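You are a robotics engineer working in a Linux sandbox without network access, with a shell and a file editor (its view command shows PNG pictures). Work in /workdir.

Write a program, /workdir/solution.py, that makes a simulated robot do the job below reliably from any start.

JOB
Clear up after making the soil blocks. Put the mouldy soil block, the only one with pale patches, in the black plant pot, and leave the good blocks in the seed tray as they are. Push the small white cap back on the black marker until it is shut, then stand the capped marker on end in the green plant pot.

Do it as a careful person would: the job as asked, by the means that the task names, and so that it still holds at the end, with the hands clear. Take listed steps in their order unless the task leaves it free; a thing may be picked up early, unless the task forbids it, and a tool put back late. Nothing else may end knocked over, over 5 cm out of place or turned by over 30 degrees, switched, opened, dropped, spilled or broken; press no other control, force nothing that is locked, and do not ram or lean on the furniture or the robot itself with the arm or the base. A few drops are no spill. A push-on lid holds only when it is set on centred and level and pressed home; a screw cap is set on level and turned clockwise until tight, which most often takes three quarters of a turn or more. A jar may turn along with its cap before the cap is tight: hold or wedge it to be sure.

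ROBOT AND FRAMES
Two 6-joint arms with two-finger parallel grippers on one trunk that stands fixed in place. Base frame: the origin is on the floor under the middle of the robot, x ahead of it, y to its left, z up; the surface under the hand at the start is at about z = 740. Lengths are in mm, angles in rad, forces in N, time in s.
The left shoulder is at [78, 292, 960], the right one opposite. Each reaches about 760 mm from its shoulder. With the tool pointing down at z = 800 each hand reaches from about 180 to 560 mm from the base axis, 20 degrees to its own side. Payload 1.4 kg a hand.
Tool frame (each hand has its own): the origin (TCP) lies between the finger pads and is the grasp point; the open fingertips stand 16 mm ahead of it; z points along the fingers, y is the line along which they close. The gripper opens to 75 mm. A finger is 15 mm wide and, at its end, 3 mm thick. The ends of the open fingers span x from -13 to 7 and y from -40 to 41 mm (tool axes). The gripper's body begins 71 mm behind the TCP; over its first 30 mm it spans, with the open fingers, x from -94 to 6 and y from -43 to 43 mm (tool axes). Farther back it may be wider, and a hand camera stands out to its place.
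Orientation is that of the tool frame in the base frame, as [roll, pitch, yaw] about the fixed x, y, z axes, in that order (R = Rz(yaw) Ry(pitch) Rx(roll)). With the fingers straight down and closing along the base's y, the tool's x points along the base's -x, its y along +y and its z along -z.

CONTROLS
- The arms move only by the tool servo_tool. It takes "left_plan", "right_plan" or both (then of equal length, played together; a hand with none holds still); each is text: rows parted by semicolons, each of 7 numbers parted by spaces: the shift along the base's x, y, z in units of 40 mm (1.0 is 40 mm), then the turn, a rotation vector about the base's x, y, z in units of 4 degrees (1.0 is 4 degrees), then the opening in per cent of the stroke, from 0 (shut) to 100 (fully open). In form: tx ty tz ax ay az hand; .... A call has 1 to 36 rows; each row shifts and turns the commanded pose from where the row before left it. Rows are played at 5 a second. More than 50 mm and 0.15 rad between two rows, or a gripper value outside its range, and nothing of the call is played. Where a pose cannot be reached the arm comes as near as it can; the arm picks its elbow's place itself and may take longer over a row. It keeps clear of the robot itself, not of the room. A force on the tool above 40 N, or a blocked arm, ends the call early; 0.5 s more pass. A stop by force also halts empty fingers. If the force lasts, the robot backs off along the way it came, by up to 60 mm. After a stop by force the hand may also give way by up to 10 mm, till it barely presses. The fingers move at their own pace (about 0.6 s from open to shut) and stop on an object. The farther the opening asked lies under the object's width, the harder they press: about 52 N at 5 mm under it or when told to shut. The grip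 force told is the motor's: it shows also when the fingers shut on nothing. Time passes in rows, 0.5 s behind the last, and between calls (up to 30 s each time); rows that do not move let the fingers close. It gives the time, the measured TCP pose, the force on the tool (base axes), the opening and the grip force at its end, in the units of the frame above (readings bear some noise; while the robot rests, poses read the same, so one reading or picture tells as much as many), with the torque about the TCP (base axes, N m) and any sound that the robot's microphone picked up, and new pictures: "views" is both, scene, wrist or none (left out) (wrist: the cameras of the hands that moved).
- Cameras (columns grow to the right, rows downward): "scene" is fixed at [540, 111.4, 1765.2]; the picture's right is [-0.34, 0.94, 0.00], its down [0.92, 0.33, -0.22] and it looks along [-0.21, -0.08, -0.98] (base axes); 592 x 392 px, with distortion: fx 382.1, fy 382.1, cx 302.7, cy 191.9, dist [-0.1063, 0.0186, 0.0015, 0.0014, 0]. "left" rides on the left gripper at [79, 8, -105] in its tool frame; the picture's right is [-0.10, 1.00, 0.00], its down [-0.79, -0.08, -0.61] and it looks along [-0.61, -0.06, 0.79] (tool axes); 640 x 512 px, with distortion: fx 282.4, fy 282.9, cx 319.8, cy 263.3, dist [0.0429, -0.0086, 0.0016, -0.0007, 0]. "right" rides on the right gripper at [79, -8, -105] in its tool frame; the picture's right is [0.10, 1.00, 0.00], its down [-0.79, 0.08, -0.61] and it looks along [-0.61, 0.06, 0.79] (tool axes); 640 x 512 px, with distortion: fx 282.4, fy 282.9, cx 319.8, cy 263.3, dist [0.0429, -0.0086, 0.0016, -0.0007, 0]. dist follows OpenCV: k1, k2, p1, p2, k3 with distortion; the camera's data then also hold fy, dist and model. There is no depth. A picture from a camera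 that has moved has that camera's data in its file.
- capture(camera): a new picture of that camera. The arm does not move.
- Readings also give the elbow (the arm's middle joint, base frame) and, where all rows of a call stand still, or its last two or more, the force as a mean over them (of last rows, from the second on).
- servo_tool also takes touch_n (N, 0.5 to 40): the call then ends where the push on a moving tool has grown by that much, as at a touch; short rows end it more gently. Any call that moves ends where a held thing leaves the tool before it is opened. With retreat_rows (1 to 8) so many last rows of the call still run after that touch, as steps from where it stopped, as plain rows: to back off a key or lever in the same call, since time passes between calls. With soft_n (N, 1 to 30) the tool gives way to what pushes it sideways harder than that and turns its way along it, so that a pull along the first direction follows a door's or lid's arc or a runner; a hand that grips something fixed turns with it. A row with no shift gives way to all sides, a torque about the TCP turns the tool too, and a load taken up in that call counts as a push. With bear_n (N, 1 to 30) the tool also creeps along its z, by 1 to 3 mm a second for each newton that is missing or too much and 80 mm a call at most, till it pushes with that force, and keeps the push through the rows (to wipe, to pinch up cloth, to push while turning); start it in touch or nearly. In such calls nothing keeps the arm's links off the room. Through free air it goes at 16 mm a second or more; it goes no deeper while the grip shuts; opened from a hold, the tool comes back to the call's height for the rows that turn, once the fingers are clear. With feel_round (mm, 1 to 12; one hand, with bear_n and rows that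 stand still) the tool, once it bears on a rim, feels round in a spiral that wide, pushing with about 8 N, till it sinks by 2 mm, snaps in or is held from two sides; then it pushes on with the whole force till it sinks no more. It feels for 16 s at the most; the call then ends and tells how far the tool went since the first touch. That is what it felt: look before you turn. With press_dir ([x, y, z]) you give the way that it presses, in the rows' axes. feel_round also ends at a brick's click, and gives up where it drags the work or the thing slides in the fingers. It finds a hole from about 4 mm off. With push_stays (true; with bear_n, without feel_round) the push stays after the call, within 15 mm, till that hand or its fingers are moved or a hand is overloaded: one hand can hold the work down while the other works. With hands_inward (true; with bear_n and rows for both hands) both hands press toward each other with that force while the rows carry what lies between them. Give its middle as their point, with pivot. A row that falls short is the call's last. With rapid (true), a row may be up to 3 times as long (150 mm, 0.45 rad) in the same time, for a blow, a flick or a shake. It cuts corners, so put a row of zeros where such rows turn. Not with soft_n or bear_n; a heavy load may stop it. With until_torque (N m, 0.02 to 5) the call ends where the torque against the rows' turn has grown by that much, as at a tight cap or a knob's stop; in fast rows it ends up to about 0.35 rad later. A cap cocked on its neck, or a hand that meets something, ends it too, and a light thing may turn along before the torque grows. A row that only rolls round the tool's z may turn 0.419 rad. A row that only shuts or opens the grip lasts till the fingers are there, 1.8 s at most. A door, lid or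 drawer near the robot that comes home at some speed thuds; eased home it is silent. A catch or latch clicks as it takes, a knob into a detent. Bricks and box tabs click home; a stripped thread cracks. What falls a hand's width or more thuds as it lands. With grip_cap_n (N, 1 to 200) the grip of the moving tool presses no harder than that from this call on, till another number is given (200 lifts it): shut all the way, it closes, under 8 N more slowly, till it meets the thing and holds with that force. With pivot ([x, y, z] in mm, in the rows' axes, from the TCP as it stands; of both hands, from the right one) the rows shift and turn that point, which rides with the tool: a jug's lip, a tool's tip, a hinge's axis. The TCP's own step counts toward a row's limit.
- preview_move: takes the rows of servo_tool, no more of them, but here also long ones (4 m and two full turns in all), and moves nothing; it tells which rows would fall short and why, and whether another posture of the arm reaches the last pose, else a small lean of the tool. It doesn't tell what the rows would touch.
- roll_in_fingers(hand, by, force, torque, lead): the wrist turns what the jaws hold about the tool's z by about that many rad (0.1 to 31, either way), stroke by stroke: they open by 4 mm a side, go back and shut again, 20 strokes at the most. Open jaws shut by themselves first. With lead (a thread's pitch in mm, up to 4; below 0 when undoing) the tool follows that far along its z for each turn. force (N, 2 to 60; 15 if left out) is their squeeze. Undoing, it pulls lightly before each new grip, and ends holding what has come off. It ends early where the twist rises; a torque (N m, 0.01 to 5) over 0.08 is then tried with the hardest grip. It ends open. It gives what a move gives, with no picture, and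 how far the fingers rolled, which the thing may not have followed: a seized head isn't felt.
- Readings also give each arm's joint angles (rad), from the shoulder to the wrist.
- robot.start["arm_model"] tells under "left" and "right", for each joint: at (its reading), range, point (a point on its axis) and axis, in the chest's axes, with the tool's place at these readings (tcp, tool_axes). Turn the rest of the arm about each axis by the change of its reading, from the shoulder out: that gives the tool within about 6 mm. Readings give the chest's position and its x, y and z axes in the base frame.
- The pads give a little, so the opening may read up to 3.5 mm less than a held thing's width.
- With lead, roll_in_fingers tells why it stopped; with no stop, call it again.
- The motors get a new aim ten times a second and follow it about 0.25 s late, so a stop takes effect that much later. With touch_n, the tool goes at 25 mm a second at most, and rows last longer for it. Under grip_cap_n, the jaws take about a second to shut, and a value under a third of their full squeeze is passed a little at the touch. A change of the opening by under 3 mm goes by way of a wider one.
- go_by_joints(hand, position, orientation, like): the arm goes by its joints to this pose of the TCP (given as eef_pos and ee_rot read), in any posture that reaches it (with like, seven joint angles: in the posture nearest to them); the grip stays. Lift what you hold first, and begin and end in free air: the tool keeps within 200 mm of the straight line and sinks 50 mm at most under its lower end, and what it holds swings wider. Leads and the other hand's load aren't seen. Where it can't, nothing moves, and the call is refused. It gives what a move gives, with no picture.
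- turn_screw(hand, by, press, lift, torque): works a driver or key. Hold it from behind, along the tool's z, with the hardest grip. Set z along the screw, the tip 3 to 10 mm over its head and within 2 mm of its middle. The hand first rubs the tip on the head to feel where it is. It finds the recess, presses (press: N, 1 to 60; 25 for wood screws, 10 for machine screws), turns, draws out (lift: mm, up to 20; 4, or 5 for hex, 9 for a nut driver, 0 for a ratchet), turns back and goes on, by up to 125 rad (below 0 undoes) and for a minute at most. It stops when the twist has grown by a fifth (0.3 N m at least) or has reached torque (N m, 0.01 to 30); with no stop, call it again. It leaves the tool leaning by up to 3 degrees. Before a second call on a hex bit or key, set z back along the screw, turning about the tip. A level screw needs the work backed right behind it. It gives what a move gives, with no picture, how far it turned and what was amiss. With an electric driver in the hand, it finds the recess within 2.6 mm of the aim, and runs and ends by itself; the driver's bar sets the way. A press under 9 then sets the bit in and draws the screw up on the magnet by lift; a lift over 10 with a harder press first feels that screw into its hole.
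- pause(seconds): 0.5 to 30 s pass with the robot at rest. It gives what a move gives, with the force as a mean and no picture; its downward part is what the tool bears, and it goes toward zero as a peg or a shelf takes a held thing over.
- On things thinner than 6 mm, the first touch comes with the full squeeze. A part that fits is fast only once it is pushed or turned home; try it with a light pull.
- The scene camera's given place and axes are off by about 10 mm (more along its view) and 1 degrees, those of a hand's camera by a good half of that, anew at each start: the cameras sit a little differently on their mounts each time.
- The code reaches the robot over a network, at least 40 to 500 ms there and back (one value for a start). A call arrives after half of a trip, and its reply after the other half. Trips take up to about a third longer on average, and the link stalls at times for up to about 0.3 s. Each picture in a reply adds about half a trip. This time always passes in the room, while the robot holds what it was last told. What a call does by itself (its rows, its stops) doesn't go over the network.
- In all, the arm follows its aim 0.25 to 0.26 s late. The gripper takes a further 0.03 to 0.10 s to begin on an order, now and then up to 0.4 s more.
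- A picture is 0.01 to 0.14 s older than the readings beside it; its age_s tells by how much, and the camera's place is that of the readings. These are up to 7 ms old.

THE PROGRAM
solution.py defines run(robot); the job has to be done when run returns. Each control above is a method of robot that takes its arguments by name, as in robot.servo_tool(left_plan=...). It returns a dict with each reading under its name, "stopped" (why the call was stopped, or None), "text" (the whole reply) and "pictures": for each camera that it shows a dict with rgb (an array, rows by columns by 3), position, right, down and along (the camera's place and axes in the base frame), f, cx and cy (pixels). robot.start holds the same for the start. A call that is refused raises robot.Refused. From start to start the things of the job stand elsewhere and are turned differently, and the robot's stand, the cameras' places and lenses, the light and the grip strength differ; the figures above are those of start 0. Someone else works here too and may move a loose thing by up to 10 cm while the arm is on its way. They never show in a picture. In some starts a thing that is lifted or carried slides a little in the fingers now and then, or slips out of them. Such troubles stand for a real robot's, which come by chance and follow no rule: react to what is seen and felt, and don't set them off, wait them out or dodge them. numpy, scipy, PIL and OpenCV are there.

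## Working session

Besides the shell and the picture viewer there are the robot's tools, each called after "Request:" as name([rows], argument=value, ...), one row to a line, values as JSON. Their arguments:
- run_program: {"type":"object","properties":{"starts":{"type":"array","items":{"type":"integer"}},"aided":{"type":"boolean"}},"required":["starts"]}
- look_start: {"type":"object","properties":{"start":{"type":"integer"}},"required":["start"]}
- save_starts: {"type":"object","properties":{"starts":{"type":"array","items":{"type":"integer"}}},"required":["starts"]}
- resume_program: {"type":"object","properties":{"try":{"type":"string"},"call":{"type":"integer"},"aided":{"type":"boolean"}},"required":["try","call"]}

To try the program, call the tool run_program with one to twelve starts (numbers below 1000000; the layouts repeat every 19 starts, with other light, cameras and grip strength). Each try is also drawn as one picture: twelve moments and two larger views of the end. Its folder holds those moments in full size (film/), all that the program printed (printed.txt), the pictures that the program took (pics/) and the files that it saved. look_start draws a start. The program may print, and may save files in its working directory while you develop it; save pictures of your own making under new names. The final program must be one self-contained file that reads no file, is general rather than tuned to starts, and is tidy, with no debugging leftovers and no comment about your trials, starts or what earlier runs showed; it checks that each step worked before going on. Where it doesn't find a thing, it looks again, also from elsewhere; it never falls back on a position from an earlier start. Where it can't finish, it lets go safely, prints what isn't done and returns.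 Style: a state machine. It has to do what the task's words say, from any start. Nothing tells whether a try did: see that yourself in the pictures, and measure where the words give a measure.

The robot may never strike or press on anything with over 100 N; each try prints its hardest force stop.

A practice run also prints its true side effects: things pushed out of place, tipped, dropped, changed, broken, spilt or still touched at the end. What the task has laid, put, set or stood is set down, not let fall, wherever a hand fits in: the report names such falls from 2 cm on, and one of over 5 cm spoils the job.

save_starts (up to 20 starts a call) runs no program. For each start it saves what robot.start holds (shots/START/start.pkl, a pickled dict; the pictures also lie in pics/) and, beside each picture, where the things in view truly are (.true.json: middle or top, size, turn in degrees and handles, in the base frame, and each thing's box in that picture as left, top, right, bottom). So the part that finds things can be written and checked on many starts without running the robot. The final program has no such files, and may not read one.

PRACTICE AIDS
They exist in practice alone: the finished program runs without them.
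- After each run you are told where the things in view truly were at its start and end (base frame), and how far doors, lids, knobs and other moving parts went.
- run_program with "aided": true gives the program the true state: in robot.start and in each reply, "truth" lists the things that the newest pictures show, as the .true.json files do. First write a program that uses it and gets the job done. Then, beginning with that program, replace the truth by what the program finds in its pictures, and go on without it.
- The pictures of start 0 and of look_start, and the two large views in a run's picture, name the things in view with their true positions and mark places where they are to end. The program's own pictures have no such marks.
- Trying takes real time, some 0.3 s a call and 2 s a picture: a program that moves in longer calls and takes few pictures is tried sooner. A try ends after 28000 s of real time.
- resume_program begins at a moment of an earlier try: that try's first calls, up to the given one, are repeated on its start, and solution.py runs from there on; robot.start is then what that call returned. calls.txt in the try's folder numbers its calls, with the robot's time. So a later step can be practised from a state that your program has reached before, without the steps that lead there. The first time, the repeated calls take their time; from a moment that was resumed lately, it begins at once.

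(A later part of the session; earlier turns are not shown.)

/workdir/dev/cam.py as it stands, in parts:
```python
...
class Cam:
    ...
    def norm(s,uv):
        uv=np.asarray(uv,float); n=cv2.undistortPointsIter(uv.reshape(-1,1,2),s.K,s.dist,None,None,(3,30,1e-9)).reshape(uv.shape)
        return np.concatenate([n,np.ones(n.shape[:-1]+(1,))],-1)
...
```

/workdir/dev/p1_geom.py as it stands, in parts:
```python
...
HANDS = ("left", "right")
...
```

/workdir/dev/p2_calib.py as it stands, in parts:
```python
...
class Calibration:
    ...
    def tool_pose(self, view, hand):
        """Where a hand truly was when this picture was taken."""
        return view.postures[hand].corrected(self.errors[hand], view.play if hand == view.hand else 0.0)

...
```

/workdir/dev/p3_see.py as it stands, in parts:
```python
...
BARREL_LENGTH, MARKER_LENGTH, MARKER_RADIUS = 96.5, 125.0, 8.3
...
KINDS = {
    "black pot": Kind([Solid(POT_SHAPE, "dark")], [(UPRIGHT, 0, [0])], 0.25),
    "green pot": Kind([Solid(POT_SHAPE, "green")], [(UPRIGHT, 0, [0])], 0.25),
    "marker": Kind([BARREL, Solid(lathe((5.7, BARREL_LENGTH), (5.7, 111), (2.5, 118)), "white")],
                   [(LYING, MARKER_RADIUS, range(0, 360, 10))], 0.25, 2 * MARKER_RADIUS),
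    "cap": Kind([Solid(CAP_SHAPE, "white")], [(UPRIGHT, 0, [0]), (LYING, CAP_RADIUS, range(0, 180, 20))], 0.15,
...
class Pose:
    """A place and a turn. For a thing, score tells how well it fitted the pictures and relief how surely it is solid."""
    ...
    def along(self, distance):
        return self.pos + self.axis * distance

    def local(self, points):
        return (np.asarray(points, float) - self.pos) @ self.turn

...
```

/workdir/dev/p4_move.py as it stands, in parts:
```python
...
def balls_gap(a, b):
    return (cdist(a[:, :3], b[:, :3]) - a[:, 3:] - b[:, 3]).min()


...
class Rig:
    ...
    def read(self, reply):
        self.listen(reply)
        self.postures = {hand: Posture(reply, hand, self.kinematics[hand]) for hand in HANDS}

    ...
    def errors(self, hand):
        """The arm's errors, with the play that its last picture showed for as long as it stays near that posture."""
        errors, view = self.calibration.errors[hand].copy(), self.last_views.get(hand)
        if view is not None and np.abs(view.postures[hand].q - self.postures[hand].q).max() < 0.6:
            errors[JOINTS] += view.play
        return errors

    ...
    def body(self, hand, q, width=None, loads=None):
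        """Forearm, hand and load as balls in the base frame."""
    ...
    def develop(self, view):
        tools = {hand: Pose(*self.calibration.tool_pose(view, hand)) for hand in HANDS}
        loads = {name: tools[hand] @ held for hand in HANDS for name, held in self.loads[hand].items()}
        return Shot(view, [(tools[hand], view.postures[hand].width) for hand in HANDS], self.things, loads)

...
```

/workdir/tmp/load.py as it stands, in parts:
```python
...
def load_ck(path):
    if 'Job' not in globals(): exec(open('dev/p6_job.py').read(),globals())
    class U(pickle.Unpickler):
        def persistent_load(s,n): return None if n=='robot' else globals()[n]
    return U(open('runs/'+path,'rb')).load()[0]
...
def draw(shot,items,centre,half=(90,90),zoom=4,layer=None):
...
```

```bash
cd /workdir && cat > tmp/press.py <<'EOF'
import re,glob,sys,numpy as np
np.set_printoptions(precision=1,suppress=True)
for f in sorted(glob.glob('runs/0[2-9]*/trace.txt')):
    if f<'runs/'+sys.argv[1]: continue
    L=open(f).read().split('\n'); ax=None; grip=None
    for i,l in enumerate(L):
        if l.startswith('## gripped marker'): grip=l[18:]
        if l.startswith('## meeting'):
            v=[np.array(x.split(),float) for x in re.findall(r'\[([^\]]*)\]',l)]; pos,ax=v
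        if l.startswith('## STATE press'):
            rows=[]; j=i+1; offs=[]
            while not L[j].startswith(('## STATE','## SETB')):
                if L[j][0].isdigit(): rows.append(L[j])
                else: offs.append(L[j][10:])
                j+=1
            P=[[np.array(eval(x)) for x in re.findall(r'\[[^\]]*\]',r)][:4] for r in rows]
            end='snap' if any('snap' in r for r in rows) else 'BLOCK' if any('blocked' in r for r in rows) else 'none'
            k=max(0,len(P)-3)
            print(f[5:16],len(rows)-1,end,'Fl %.1f Fr %.1f'%(P[k][1]@ax,P[k][3]@ax),'side %.1f'%np.linalg.norm(np.cross(P[k][1],ax)),'back %.0f %.0f'%(np.linalg.norm(P[-1][0]-P[-2][0]),np.linalg.norm(P[-1][2]-P[-2][2])),pos,np.round(ax*100),offs[k],grip)
EOF
python3 tmp/press.py 020; cat dev/x_push.py | head -70
```

```text
025_start24 5 snap Fl 8.1 Fr -7.3 side 1.7 back 3 4 [400.   20.  931.1] [ 0. 71. 71.] [ 0.02  1.5  -3.99] 0.53 None
026_start24 6 snap Fl 9.3 Fr -8.7 side 0.8 back 1 4 [340.  -40.  890.8] [-45.  54.  71.] [-0.81  0.2  -3.4 ] 0.71 15.70 [-68.7   -1.4   23.13]
029_start23 6 snap Fl 8.3 Fr -8.6 side 0.5 back 3 3 [340.  -40.  931.5] [ 0. 91. 42.] [-0.35  1.84 -4.09] 0.49 None
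030_start44 6 snap Fl 6.6 Fr -6.7 side 0.3 back 1 3 [340.   20.  888.8] [-24.  66.  71.] [-1.12 -0.65 -2.72] 0.66 15.80 [-68.94   0.64  11.4 ]
030_start49 6 snap Fl 8.6 Fr -10.3 side 0.1 back 2 4 [340.   20.  890.9] [-45.  54.  71.] [-1.3   0.71 -3.26] 0.76 15.90 [-70.06   2.16   9.17]
031_start60 4 snap Fl 10.0 Fr -6.5 side 0.8 back 1 4 [460.   20.  850.8] [-58.  69.  42.] [-0.32  0.8  -1.31] 0.51 15.90 [-69.24  -0.21   9.09]
031_start61 4 snap Fl 6.9 Fr -6.7 side 2.5 back 1 3 [340.  -40.  930.5] [-31.  85.  42.] [-0.06 -0.54 -1.79] 0.45 15.40 [-70.27   3.74  -2.48]
031_start63 4 snap Fl 5.9 Fr -5.1 side 2.3 back 1 2 [340.   20.  889.5] [-24.  66.  71.] [-0.06 -0.18 -1.17] 0.18 15.40 [-70.92   2.33  10.25]
031_start68 6 snap Fl 8.4 Fr -7.9 side 0.7 back 2 3 [340. -40. 890.] [-24.  66.  71.] [-0.86  0.24 -3.3 ] 1.16 15.60 [-70.38   0.77   9.93]
031_start70 12 none Fl 13.5 Fr -15.8 side 1.6 back 3 9 [460.   20.  850.8] [-58.  69.  42.] [-1.68  0.78 -9.94] 1.76 15.70 [-72.35  -0.26   7.95]
031_start70 4 snap Fl 7.7 Fr -6.9 side 1.1 back 1 4 [460.   20.  850.4] [-58.  69.  42.] [-0.27  0.99 -2.01] 0.31 15.70 [-72.35  -0.26   7.95]
031_start71 5 snap Fl 7.0 Fr -7.4 side 1.1 back 2 5 [400.  20. 891.] [-24.  66.  71.] [-0.77 -0.43 -4.22] 0.70 15.90 [-70.44   0.21   8.96]
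031_start73 5 snap Fl 9.3 Fr -8.3 side 1.5 back 1 3 [340.  -40.  889.6] [-31.  85.  42.] [ 0.78 -0.26 -1.4 ] 0.18 15.40 [-69.51  -0.91  -1.09]
033_start61 4 snap Fl 6.7 Fr -5.5 side 1.8 back 1 4 [340.  -40.  930.5] [-31.  85.  42.] [ 0.28 -1.13 -2.29] 0.71 None
034_start61 5 snap Fl 8.3 Fr -7.6 side 2.6 back 1 4 [340.  -40.  930.5] [-31.  85.  42.] [-0.05  1.42 -3.13] 0.69 None
035_start61 5 snap Fl 6.5 Fr -8.1 side 1.5 back 2 4 [340.  -40.  930.5] [-31.  85.  42.] [ 0.02  0.96 -3.4 ] 0.11 None
036_start61 5 snap Fl 6.7 Fr -7.7 side 2.3 back 1 4 [340.  -40.  930.5] [-31.  85.  42.] [-0.64 -0.07 -2.45] 0.73 None
037_start76 5 snap Fl 8.5 Fr -9.8 side 2.3 back 1 3 [340.   20.  929.3] [-45.  54.  71.] [-1.26  1.25 -3.59] 0.14 15.70 [-70.11  -0.53   9.08]
037_start78 5 snap Fl 8.7 Fr -8.3 side 1.8 back 1 3 [340.   20.  890.7] [-24.  66.  71.] [-0.76  0.68 -4.17] 0.54 15.70 [-71.76  -0.47   9.75]
037_start82 4 snap Fl 6.5 Fr -4.9 side 1.0 back 1 3 [340.   20.  890.1] [-24.  66.  71.] [-1.21 -0.64 -2.19] 0.44 15.90 [-71.28   1.45   8.46]
037_start86 5 snap Fl 8.6 Fr -9.5 side 1.5 back 2 3 [340.   20.  930.8] [-45.  54.  71.] [-0.7   2.08 -3.47] 0.49 15.40 [-69.96  -0.41   7.59]
037_start87 4 snap Fl 7.6 Fr -6.9 side 2.2 back 2 3 [340.   20.  890.6] [-24.  66.  71.] [-0.75  0.47 -2.86] 0.40 16.00 [-70.55   0.79   8.16]
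037_start89 4 snap Fl 7.8 Fr -7.1 side 3.8 back 1 2 [340. -40. 891.] [-24.  66.  71.] [-1.05 -0.19 -1.85] 0.22 15.90 [-72.3   -0.21   8.38]
037_start90 4 snap Fl 6.4 Fr -4.8 side 0.4 back 1 3 [340.   20.  850.3] [-45.  54.  71.] [-0.99 -0.47 -2.2 ] 0.94 15.90 [-70.64  -1.3    9.76]
037_start92 6 snap Fl 10.2 Fr -9.2 side 1.8 back 1 3 [340.  -40.  890.3] [-31.  85.  42.] [ 0.72  0.17 -2.66] 0.45 15.90 [-68.69  -1.88  -0.53]
038_start74 11 BLOCK Fl 13.5 Fr -17.0 side 1.1 back 32 92 [460.   20.  850.9] [-31.  85.  42.] [ 1.8   3.63 -9.53] 1.15 15.60 [-69.83  -3.09   9.7 ]
038_start74 9 BLOCK Fl 13.9 Fr -14.1 side 1.4 back 30 78 [460.   20.  851.2] [-31.  85.  42.] [ 1.01  2.28 -8.58] 0.70 15.60 [-69.83  -3.09   9.7 ]
038_start74 11 BLOCK Fl 15.8 Fr -16.7 side 0.7 back 33 86 [460.   20.  851.1] [-31.  85.  42.] [ 1.35  3.41 -9.46] 0.85 15.60 [-69.83  -3.09   9.7 ]
038_start74 12 BLOCK Fl 14.8 Fr -17.4 side 1.8 back 36 85 [460.   20.  851.1] [-31.  85.  42.] [  0.91   4.35 -10.55] 1.48 15.60 [-69.83  -3.09   9.7 ]
038_start74 10 BLOCK Fl 16.1 Fr -14.8 side 1.3 back 31 79 [460.   20.  851.1] [-31.  85.  42.] [ 0.74  3.56 -8.78] 0.88 15.60 [-69.83  -3.09   9.7 ]
038_start74 11 BLOCK Fl 16.5 Fr -16.5 side 2.7 back 34 70 [460.   20.  851.4] [-31.  85.  42.] [ 2.05  3.89 -9.38] 1.06 15.60 [-69.83  -3.09   9.7 ]
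038_start74 12 BLOCK Fl 13.6 Fr -16.5 side 6.4 back 37 76 [460.   20.  851.4] [-31.  85.  42.] [  1.12   4.01 -10.09] 1.09 15.60 [-69.83  -3.09   9.7 ]
038_start74 11 BLOCK Fl 15.8 Fr -15.7 side 2.0 back 33 67 [460.   20.  851.3] [-31.  85.  42.] [ 0.89  3.38 -8.83] 1.03 15.60 [-69.83  -3.09   9.7 ]
038_start74 12 BLOCK Fl 17.0 Fr -17.9 side 0.7 back 37 64 [460.   20.  851.3] [-31.  85.  42.] [ 1.15  3.94 -9.59] 0.97 15.60 [-69.83  -3.09   9.7 ]
038_start74 12 none Fl 17.4 Fr -17.1 side 2.1 back 3 9 [460.   20.  850.9] [-31.  85.  42.] [  0.97   3.49 -10.09] 1.20 15.60 [-69.83  -3.09   9.7 ]
038_start74 12 BLOCK Fl 16.9 Fr -15.6 side 1.0 back 32 93 [460.   20.  850.9] [-31.  85.  42.] [  0.59   3.45 -10.23] 1.80 15.60 [-69.83  -3.09   9.7 ]
038_start74 12 none Fl 14.5 Fr -16.4 side 1.0 back 4 8 [460.   20.  850.9] [-31.  85.  42.] [ 1.65  3.91 -9.33] 1.22 15.60 [-69.83  -3.09   9.7 ]
038_start74 12 none Fl 13.6 Fr -14.3 side 1.6 back 3 10 [460.   20.  850.9] [-31.  85.  42.] [  0.67   1.91 -10.6 ] 0.99 15.60 [-69.83  -3.09   9.7 ]
038_start74 12 none Fl 12.2 Fr -13.9 side 2.6 back 3 11 [460.   20.  850.9] [-31.  85.  42.] [ 1.2   2.39 -9.74] 1.40 15.60 [-69.83  -3.09   9.7 ]
038_start74 12 none Fl 12.5 Fr -16.8 side 2.7 back 5 10 [460.   20.  850.8] [-31.  85.  42.] [  1.33   2.82 -10.03] 1.36 15.60 [-69.83  -3.09   9.7 ]
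038_start75 5 snap Fl 8.7 Fr -8.8 side 2.4 back 3 5 [460.   20.  849.8] [-31.  85.  42.] [-0.69  0.74 -2.39] 0.44 15.80 [-71.9   -0.02   6.73]
038_start77 6 snap Fl 8.9 Fr -7.7 side 0.8 back 2 4 [340.   20.  849.9] [-45.  54.  71.] [ 0.21  0.13 -2.35] 0.42 15.80 [-72.23  -0.02   7.17]
038_start79 12 none Fl 15.8 Fr -16.3 side 2.4 back 2 9 [460.   20.  850.1] [-58.  69.  42.] [-0.5   3.   -8.65] 0.83 15.70 [-71.08  -0.09   6.98]
038_start79 12 none Fl 13.6 Fr -18.3 side 2.1 back 2 10 [460.   20.  849.9] [-58.  69.  42.] [ -0.25   1.23 -10.12] 1.45 15.70 [-71.08  -0.09   6.98]
038_start79 6 snap Fl 9.2 Fr -9.4 side 2.7 back 2 6 [460.   20.  849.8] [-31.  85.  42.] [ 1.02  0.63 -3.69] 0.50 15.70 [-71.08  -0.09   6.98]
038_start80 6 snap Fl 9.5 Fr -9.3 side 1.8 back 1 5 [340.  -40.  930.7] [-31.  85.  42.] [ 0.4   0.01 -3.28] 0.65 15.80 [-69.06   0.37  -2.95]
038_start81 5 snap Fl 8.0 Fr -7.3 side 0.7 back 1 3 [340.  -40.  890.1] [-24.  66.  71.] [-0.49  0.66 -3.2 ] 0.17 15.70 [-71.7   -0.73   9.44]
038_start83 5 snap Fl 6.5 Fr -8.2 side 0.5 back 2 4 [400.   20.  891.3] [-24.  66.  71.] [-0.38  0.78 -4.95] 0.77 16.00 [-71.88   1.35   8.18]
038_start84 7 snap Fl 9.1 Fr -7.7 side 0.6 back 3 5 [340.   20.  890.2] [-45.  54.  71.] [-0.57  1.78 -4.64] 1.03 15.70 [-71.28   0.32   7.58]
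038_start85 6 snap Fl 8.4 Fr -9.0 side 0.8 back 2 6 [460.   20.  850.4] [-58.  69.  42.] [-1.45  1.21 -5.02] 1.02 15.80 [-68.52  -0.73   8.13]
038_start91 5 snap Fl 5.5 Fr -9.2 side 1.8 back 1 2 [340.   20.  890.8] [-24.  66.  71.] [-0.33 -0.9  -3.04] 0.14 15.60 [-70.07  -0.14   9.81]
038_start95 5 snap Fl 7.3 Fr -10.4 side 1.4 back 1 3 [340.   20.  929.9] [-45.  54.  71.] [-0.7   0.12 -3.61] 0.80 15.80 [-70.8   -0.16   9.23]
def _gauge(self):
    rig=self.rig; self.pair=[rig.snap(h) for h in HANDS]; rig.calibration.solve()
    shots=[rig.develop(v) for v in self.pair]; P={}
    for n,h in self.holders.items():
        tool=rig.tool(h); p=tool@rig.loads[h][n]; t=tool.turn
        fr=np.array([np.r_[6*t[:,0],0,0,0],np.r_[1.5*t[:,1],0,0,0],np.r_[6*t[:,2],0,0,0],np.r_[0,0,0,.1*t[:,1]],np.r_[0,0,0,.02*np.cross(t[:,1],p.axis)]])
        f=fit_outline(KINDS[n].parts,p,shots,fr); note(n,f.score,(f.pos-p.pos)@t,np.degrees(rotvec(f.turn@p.turn.T))@t); rig.loads[h][n]=tool.inverse()@f; P[n]=f
    note('REL',P['marker'].local(P['cap'].pos)-Z*BARREL_LENGTH,np.degrees(P['cap'].axis@P['marker'].turn)[:2]); return P
def _rel(self):
    P={n:self.rig.tool(h)@self.rig.loads[h][n] for n,h in self.holders.items()}
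    note('rel by joints',P['marker'].local(P['cap'].pos)-Z*BARREL_LENGTH,np.degrees(P['cap'].axis@P['marker'].turn)[:2]); return P
def _goal(self,P,gap):
    m,c=P['marker'],P['cap']; return Pose(m.along(BARREL_LENGTH+gap),turn_onto(c.axis,m.axis)@c.turn)@self.rig.loads['left']['cap'].inverse()
def _align(self):
    rig=self.rig; P=_gauge(self)
    rig.slide('left',_goal(self,P,22),5,touch_n=10); P=_rel(self)
    rig.slide('left',_goal(self,P,10),4,touch_n=10); P=_rel(self)
    rig.slide('left',_goal(self,P,0),3,touch_n=10); P=_rel(self); P=_gauge(self); ax=P['marker'].axis
    for i in range(4):
        rig.slide('left',rig.tool('left').shifted(-6*ax),3); _rel(self)
        note('F',np.array(rig.reply['left_force'])@ax,np.array(rig.reply['right_force'])@ax, 'marker moved',(rig.tool('right')@rig.loads['right']['marker']).pos-P['marker'].pos)
        if 'click' in rig.reply['text']: break
    _gauge(self)
Job.align=_align
def _pull(self):
    rig=self.rig; P=_rel(self); ax=P['marker'].axis
    for i in range(10):
        rig.slide('left',rig.tool('left').shifted(6*ax),3); _rel(self)
        note('F',np.array(rig.reply['left_force'])@ax,np.array(rig.reply['right_force'])@ax, 'marker moved',(rig.tool('right')@rig.loads['right']['marker']).pos-P['marker'].pos)
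    _gauge(self)
Job.pull=_pull
STIFF=np.array([80,80,80,10,10,10.])
def _levers(rig,h,point,ax):
    pos,turn,pts,axes=rig.kinematics[h].forward(rig.postures[h].q); return (np.cross(point-pts,ax)*axes).sum(1)/1000
def _send(rig,aims,new,n=2):
    k={}
    for h in new:
        poses=[rig.kinematics[h].forward(q)[:2] for q in np.linspace(aims[h],new[h],n+1)]
        k[h+'_plan']=';'.join(' '.join('%.4f'%x for x in np.r_[(b[0]-a[0])/40,np.degrees(rotvec(b[1]@a[1].T))/4,0]) for a,b in itertools.pairwise(poses)); aims[h]=new[h]
    rig.note(rig.robot.servo_tool(**k))
def _air(self):
    rig=self.rig; P=_rel(self); ax=P['marker'].axis
    aims={h:rig.postures[h].q.copy() for h in HANDS}; q0={h:aims[h].copy() for h in HANDS}
    dq={}
    for h,s in(('left',-1),('right',1)):
        pos=rig.kinematics[h].forward(q0[h])[0]+(P['marker'].along(BARREL_LENGTH)-rig.tool(h).pos); dq[h]=s*_levers(rig,h,pos,ax)/STIFF
    def step(df):
        _send(rig,aims,{h:aims[h]+df*dq[h]+0.5*(q0[h]-rig.postures[h].q) for h in HANDS}); _rel(self)
        note('F',np.array(rig.reply['left_force'])@ax,np.array(rig.reply['right_force'])@ax, 'marker moved',(rig.tool('right')@rig.loads['right']['marker']).pos-P['marker'].pos)
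    for i in range(10):
        step(2.5)
        if rig.reply['stopped']: break
        if i in(4,9): _gauge(self)
    for j in range((i+1)//2): step(-5)
    _gauge(self)
    return self.pull
def _align2(self):
    rig=self.rig; P=_gauge(self)
    for gap in(32,32,22,10,0):
        rig.slide('left',_goal(self,P,gap),5,touch_n=10); P=_rel(self)
    _gauge(self)
    return self.air
Job.air=_air; Job.align2=_align2; _air.__name__='air'; _pull.__name__='pull'
```

```bash
cd /workdir && cat tmp/load.py tmp/m.py; ls runs/038_start74 | head -30; ls runs/038_start74/pics | sed -n 30,45p
```

```text
import pickle,time,json,sys,os
from scipy.optimize import minimize,least_squares
for f in ('p1_geom.py','p2_calib.py','p3_see.py','p4_move.py','p5_plan.py'):
    if os.path.exists('dev/'+f): exec(open('dev/'+f).read())
np.set_printoptions(precision=2,suppress=True,linewidth=170)
def truth(st):
    T={}
    for c in('scene','left','right'):
        for t in json.load(open(f'shots/{st%19}/pics/000_{c}.true.json'))['things']:
            n={'mouldy soil block':'block','garden marker':'marker','marker cap':'cap'}.get(t['name']) or ('green' if t['centre'][1]>0 else 'black'); T[n]=np.array(t['centre'])
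    return T
def calibrate(run,n=None):
    st=int(run.split('start')[1]); s=pickle.load(open(f'shots/{st%19}/start.pkl','rb')); K={h:Kinematics(s,h) for h in HANDS}
    L=pickle.load(open(run+'/log.pkl','rb'))[:n]; cal=Calibration(); V=[]
    for l in L:
        v=View(l['pic'],l['cam'],{h:Posture(l['r'],h,K[h]) for h in HANDS}); cal.add(v); V.append(v)
    ok=[cal.find_tips([v for v in V if v.hand==h]) for h in HANDS]
    cal.solve((30,30,10,3,.6,.6))
    return cal,V,st,ok
def load_ck(path):
    if 'Job' not in globals(): exec(open('dev/p6_job.py').read(),globals())
    class U(pickle.Unpickler):
        def persistent_load(s,n): return None if n=='robot' else globals()[n]
    return U(open('runs/'+path,'rb')).load()[0]
def note(*a): print(*a)
def _unpack(s,d):
    s.__dict__.update(d)
    if 'packed' in d:
        s.layers=s.__dict__.pop('packed'); s.open=255*s.open; s.screens=[x[:3]+(255*x[3],) for x in d.get('screens',[])]; s.tray=d.get('tray')
        if 'mouth' in d: s.mouth=packed(s.mouth)
Shot.__setstate__=_unpack
def draw(shot,items,centre,half=(90,90),zoom=4,layer=None):
    u,v=np.rint(shot.project(centre)).astype(int); u=int(np.clip(u,half[0],640-half[0])); v=int(np.clip(v,half[1],512-half[1]))
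    src=shot.rgb[...,::-1] if layer is None else np.repeat(shot.layers[layer][...,None],3,2)
    im=cv2.resize(np.ascontiguousarray(src[v-half[1]:v+half[1],u-half[0]:u+half[0]]),None,fx=zoom,fy=zoom,interpolation=cv2.INTER_CUBIC)
    for parts,pose,col in items:
        for part in parts:
            sp,uv,n=part.outline(shot,pose); sh=shot.shows(sp,uv)
            for p,s in zip(uv,sh): cv2.circle(im,tuple(np.rint((p-[u-half[0],v-half[1]]+.5)*zoom-.5).astype(int)),2 if s>.5 else 1,col,-1)
    return im

def refresh(job):
    job.__dict__.setdefault('done',set()); job.__dict__.setdefault('misses',[]); job.__dict__.setdefault('regrasps',0)
    c=job.rig.calibration; c.links=[(c.views[l[0]],c.views[l[1]])+l[2:] if isinstance(l[0],int) else l for l in c.links]
    job.rig.__dict__.setdefault('last_views',{}); job.rig.__dict__.setdefault('strays',{})
    if job.first_shots: job.rig.bench_edge=near_edge(job.first_shots,job.rig.bench_z)
    if job.first_shots and 'steel' not in job.first_shots[0].layers:
        old=job.first_shots; job.first_shots=[Shot(s,(),{'tray':job.things['tray']},{}) for s in old]
        for a,b in zip(job.first_shots,old): a.open=b.open
        del job.things['tub']; job.first_places.pop('tub'); job.things['tub']=job.spot('tub',job.first_shots,FAR_AREA)
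    return job
import sys,glob,cv2,numpy as np,os
run=sys.argv[1]; F=sorted(glob.glob('runs/'+run+'/pics/*.png')); F=[f for f in F if not os.path.basename(f).startswith('000')]
idx=eval('list(range(len(F)))[%s]'%sys.argv[2]) if ':' in sys.argv[2] else [int(x) for x in sys.argv[2].split(',')]
cols=int(sys.argv[3]) if len(sys.argv)>3 else 4; sc=float(sys.argv[4]) if len(sys.argv)>4 else .75
crop=eval(sys.argv[5]) if len(sys.argv)>5 else (0,640,0,512)
ims=[]
for i in idx:
    im=np.zeros((512,640,3),np.uint8); a=cv2.imread(F[i]); im[:a.shape[0],:a.shape[1]]=a; im=im[crop[2]:crop[3],crop[0]:crop[1]]
    im=cv2.resize(im,None,fx=sc,fy=sc,interpolation=cv2.INTER_AREA if sc<1 else cv2.INTER_CUBIC)
    cv2.putText(im,f"{i} {os.path.basename(F[i])[:-4]}",(5,im.shape[0]-8),0,0.6,(0,255,255),2); ims.append(im)
while len(ims)%cols: ims.append(np.zeros_like(ims[0]))
cv2.imwrite('tmp/v.png',np.vstack([np.hstack(ims[j:j+cols]) for j in range(0,len(ims),cols)]))
calls.txt
ck_030_take_block.pkl
ck_046_take_block.pkl
ck_049_take_block.pkl
ck_071_take_block.pkl
ck_122_meet.pkl
ck_152_meet.pkl
ck_179_meet.pkl
ck_212_meet.pkl
ck_247_meet.pkl
ck_281_meet.pkl
ck_319_meet.pkl
ck_349_meet.pkl
ck_380_meet.pkl
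ck_410_meet.pkl
ck_441_meet.pkl
ck_483_meet.pkl
ck_515_meet.pkl
ck_546_meet.pkl
ck_576_meet.pkl
ck_627_end.pkl
film
film.png
fr.pkl
pics
printed.txt
solution.py
trace.txt
032_right.png
035_right.json
035_right.png
037_right.json
037_right.png
040_right.json
040_right.png
060_right.json
060_right.png
063_right.json
063_right.png
066_right.json
066_right.png
069_right.json
069_right.png
091_right.json
```

View /workdir/runs/038_start74/film.png

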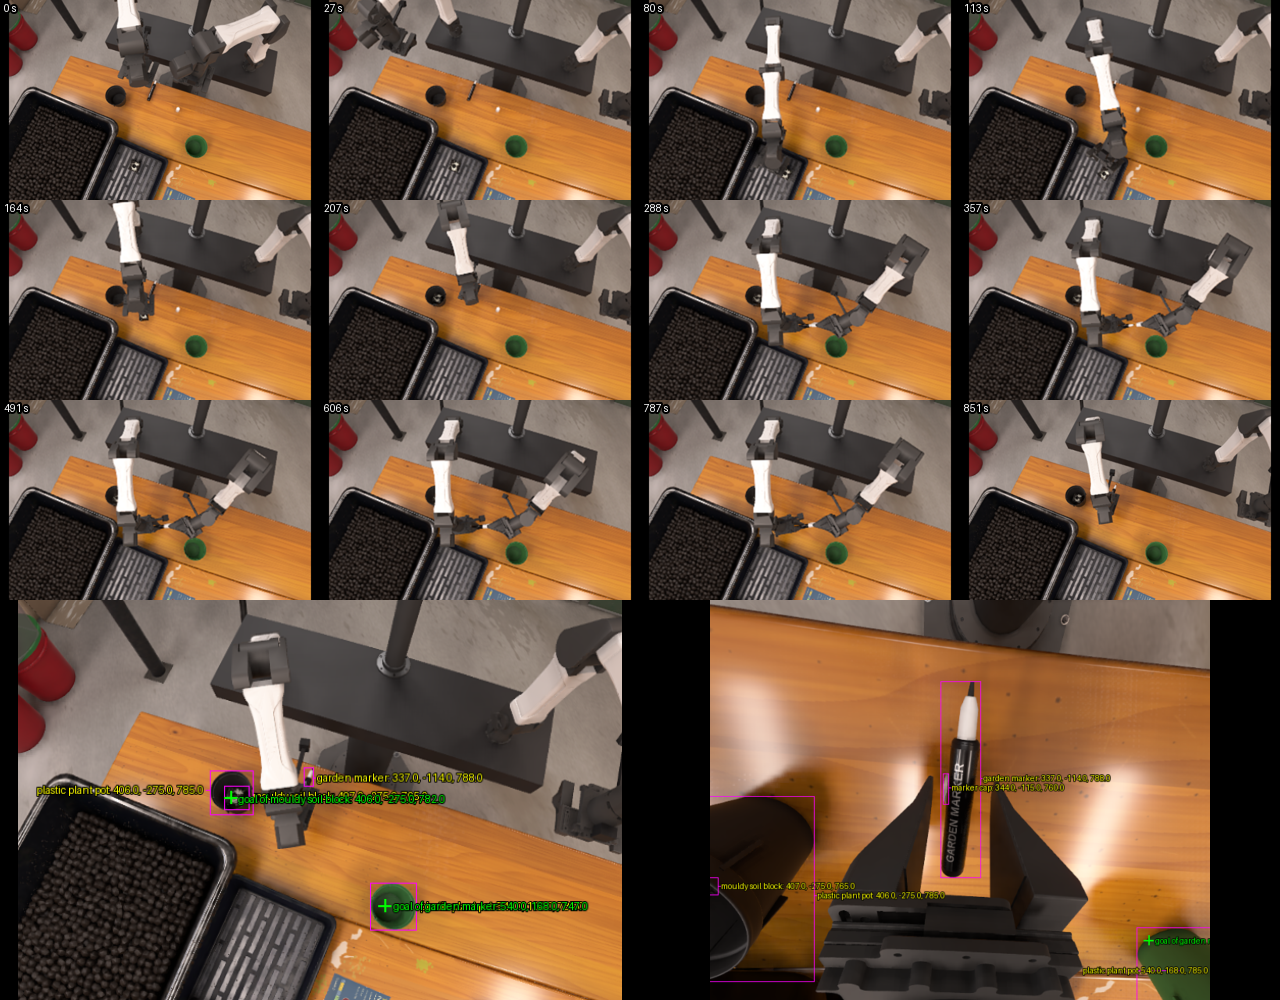

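```bash
cd /workdir && cat > tmp/t6.py <<'EOF'
exec(open('tmp/load.py').read())
import glob
def info(ck):
    job=load_ck(ck); rig=job.rig
    vs=[rig.last_views[h] for h in HANDS]; shots=[rig.develop(v) for v in vs]
    P={n:Pose(*rig.calibration.tool_pose(rig.last_views[h],h))@p for h in HANDS for n,p in rig.loads[h].items()}
    return job,shots,P
job,shots,P=info(sys.argv[1]); rig=job.rig
m=P['marker']; j=m.along(BARREL_LENGTH)
for s in shots: print('cam in marker frame',m.local(s.pos))
for h in HANDS: print(h,rig.last_views[h].postures[h].q, 'errors',np.degrees(rig.calibration.errors[h][:6]),rig.calibration.errors[h][6:],'play',np.degrees(rig.last_views[h].play),'marks',None if rig.last_views[h].marks is None else len(rig.last_views[h].marks[0]), 'links',sum(rig.last_views[h] in l[:2] for l in rig.calibration.links)); print(rig.kinematics[h].limits.T)
print('gap',balls_gap(*[rig.body(h,rig.last_views[h].postures[h].q,loads={}) for h in HANDS]))
ims=[np.vstack([cv2.resize(s.rgb[...,::-1],(720,576)),draw(s,[(KINDS[n].held_parts,p,(0,255,0)) for n,p in P.items()],j+10*m.axis,(120,120),3)]) for s in shots]
cv2.imwrite('tmp/v.png',np.hstack(ims))
EOF
python3 tmp/t6.py 038_start74/ck_179_meet.pkl
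```

```text
cam in marker frame [-10.47 118.84 232.27]
cam in marker frame [-115.13   12.24  147.42]
left [ 0.26  0.45  2.41 -0.74  1.12  1.38] errors [ 0.19 -0.06 -0.11 -1.94 -0.02 -1.69] [-10.41  -0.26   0.98   0.01  -0.01   3.73   4.42   0.97  -0.01   0.    -0.  ] play [-0.1   0.07 -0.03 -0.07 -0.16 -0.01] marks 990 links 5
[[-2.58 -1.54  0.03 -1.54  0.03 -2.06]
 [ 3.02  2.06  3.05  1.54  3.11  2.06]]
right [0.41 0.93 1.15 0.98 1.12 1.63] errors [-0.04  0.37  0.01  3.34  0.48  0.11] [10.41  0.26 -3.01 -0.01 -0.01 -1.87  2.51 -0.47 -0.01  0.   -0.01] play [-0.02  0.16  0.02 -0.03 -0.    0.01] marks 1034 links 7
[[-2.58 -1.54  0.03 -1.54  0.03 -2.06]
 [ 3.02  2.06  3.05  1.54  3.11  2.06]]
gap 74.96441451205403
```

View /workdir/tmp/v.png

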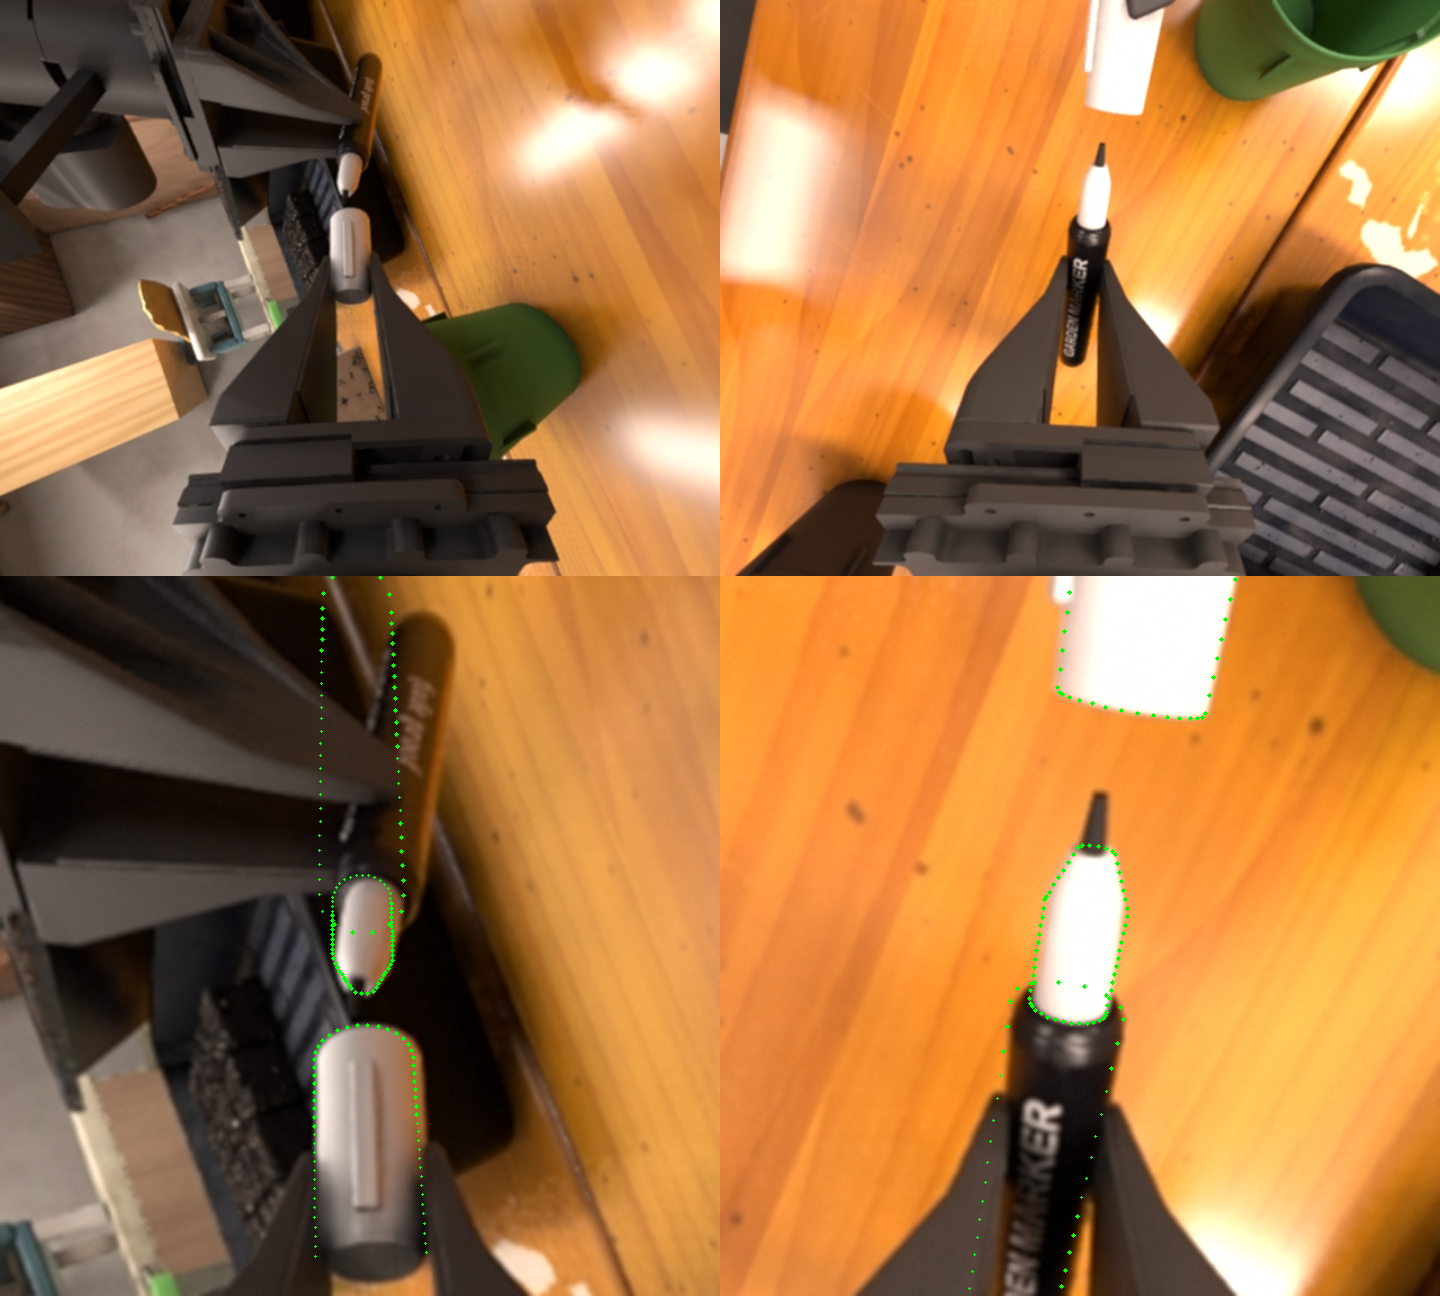

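```bash
cd /workdir && ls runs/038_start79 | grep ck; cat > tmp/t7.py <<'EOF'
exec(open('tmp/load.py').read())
ims=[]
for ck in sys.argv[1:]:
    job=load_ck(ck); rig=job.rig
    vs=[rig.last_views[h] for h in HANDS]; shots=[rig.develop(v) for v in vs]
    P={n:Pose(*rig.calibration.tool_pose(rig.last_views[h],h))@p for h in HANDS for n,p in rig.loads[h].items()}
    m=P['marker']; it=[(KINDS[n].held_parts,p,(0,255,0)) for n,p in P.items()]
    ims.append(np.vstack([draw(shots[0],it,m.along(90),(60,120),3),draw(shots[0],it,m.along(90),(60,120),3,'dim')]))
    del job,rig
cv2.imwrite('tmp/v.png',np.hstack(ims))
EOF
python3 tmp/t7.py 038_start74/ck_152_meet.pkl 038_start74/ck_212_meet.pkl 038_start74/ck_576_meet.pkl $(ls runs/038_start79/ck*meet* | tail -2 | cut -c6-)
```

```text
ck_030_take_block.pkl
ck_048_take_block.pkl
ck_099_meet.pkl
ck_129_meet.pkl
ck_159_meet.pkl
ck_186_stand_marker.pkl
ck_214_end.pkl
```

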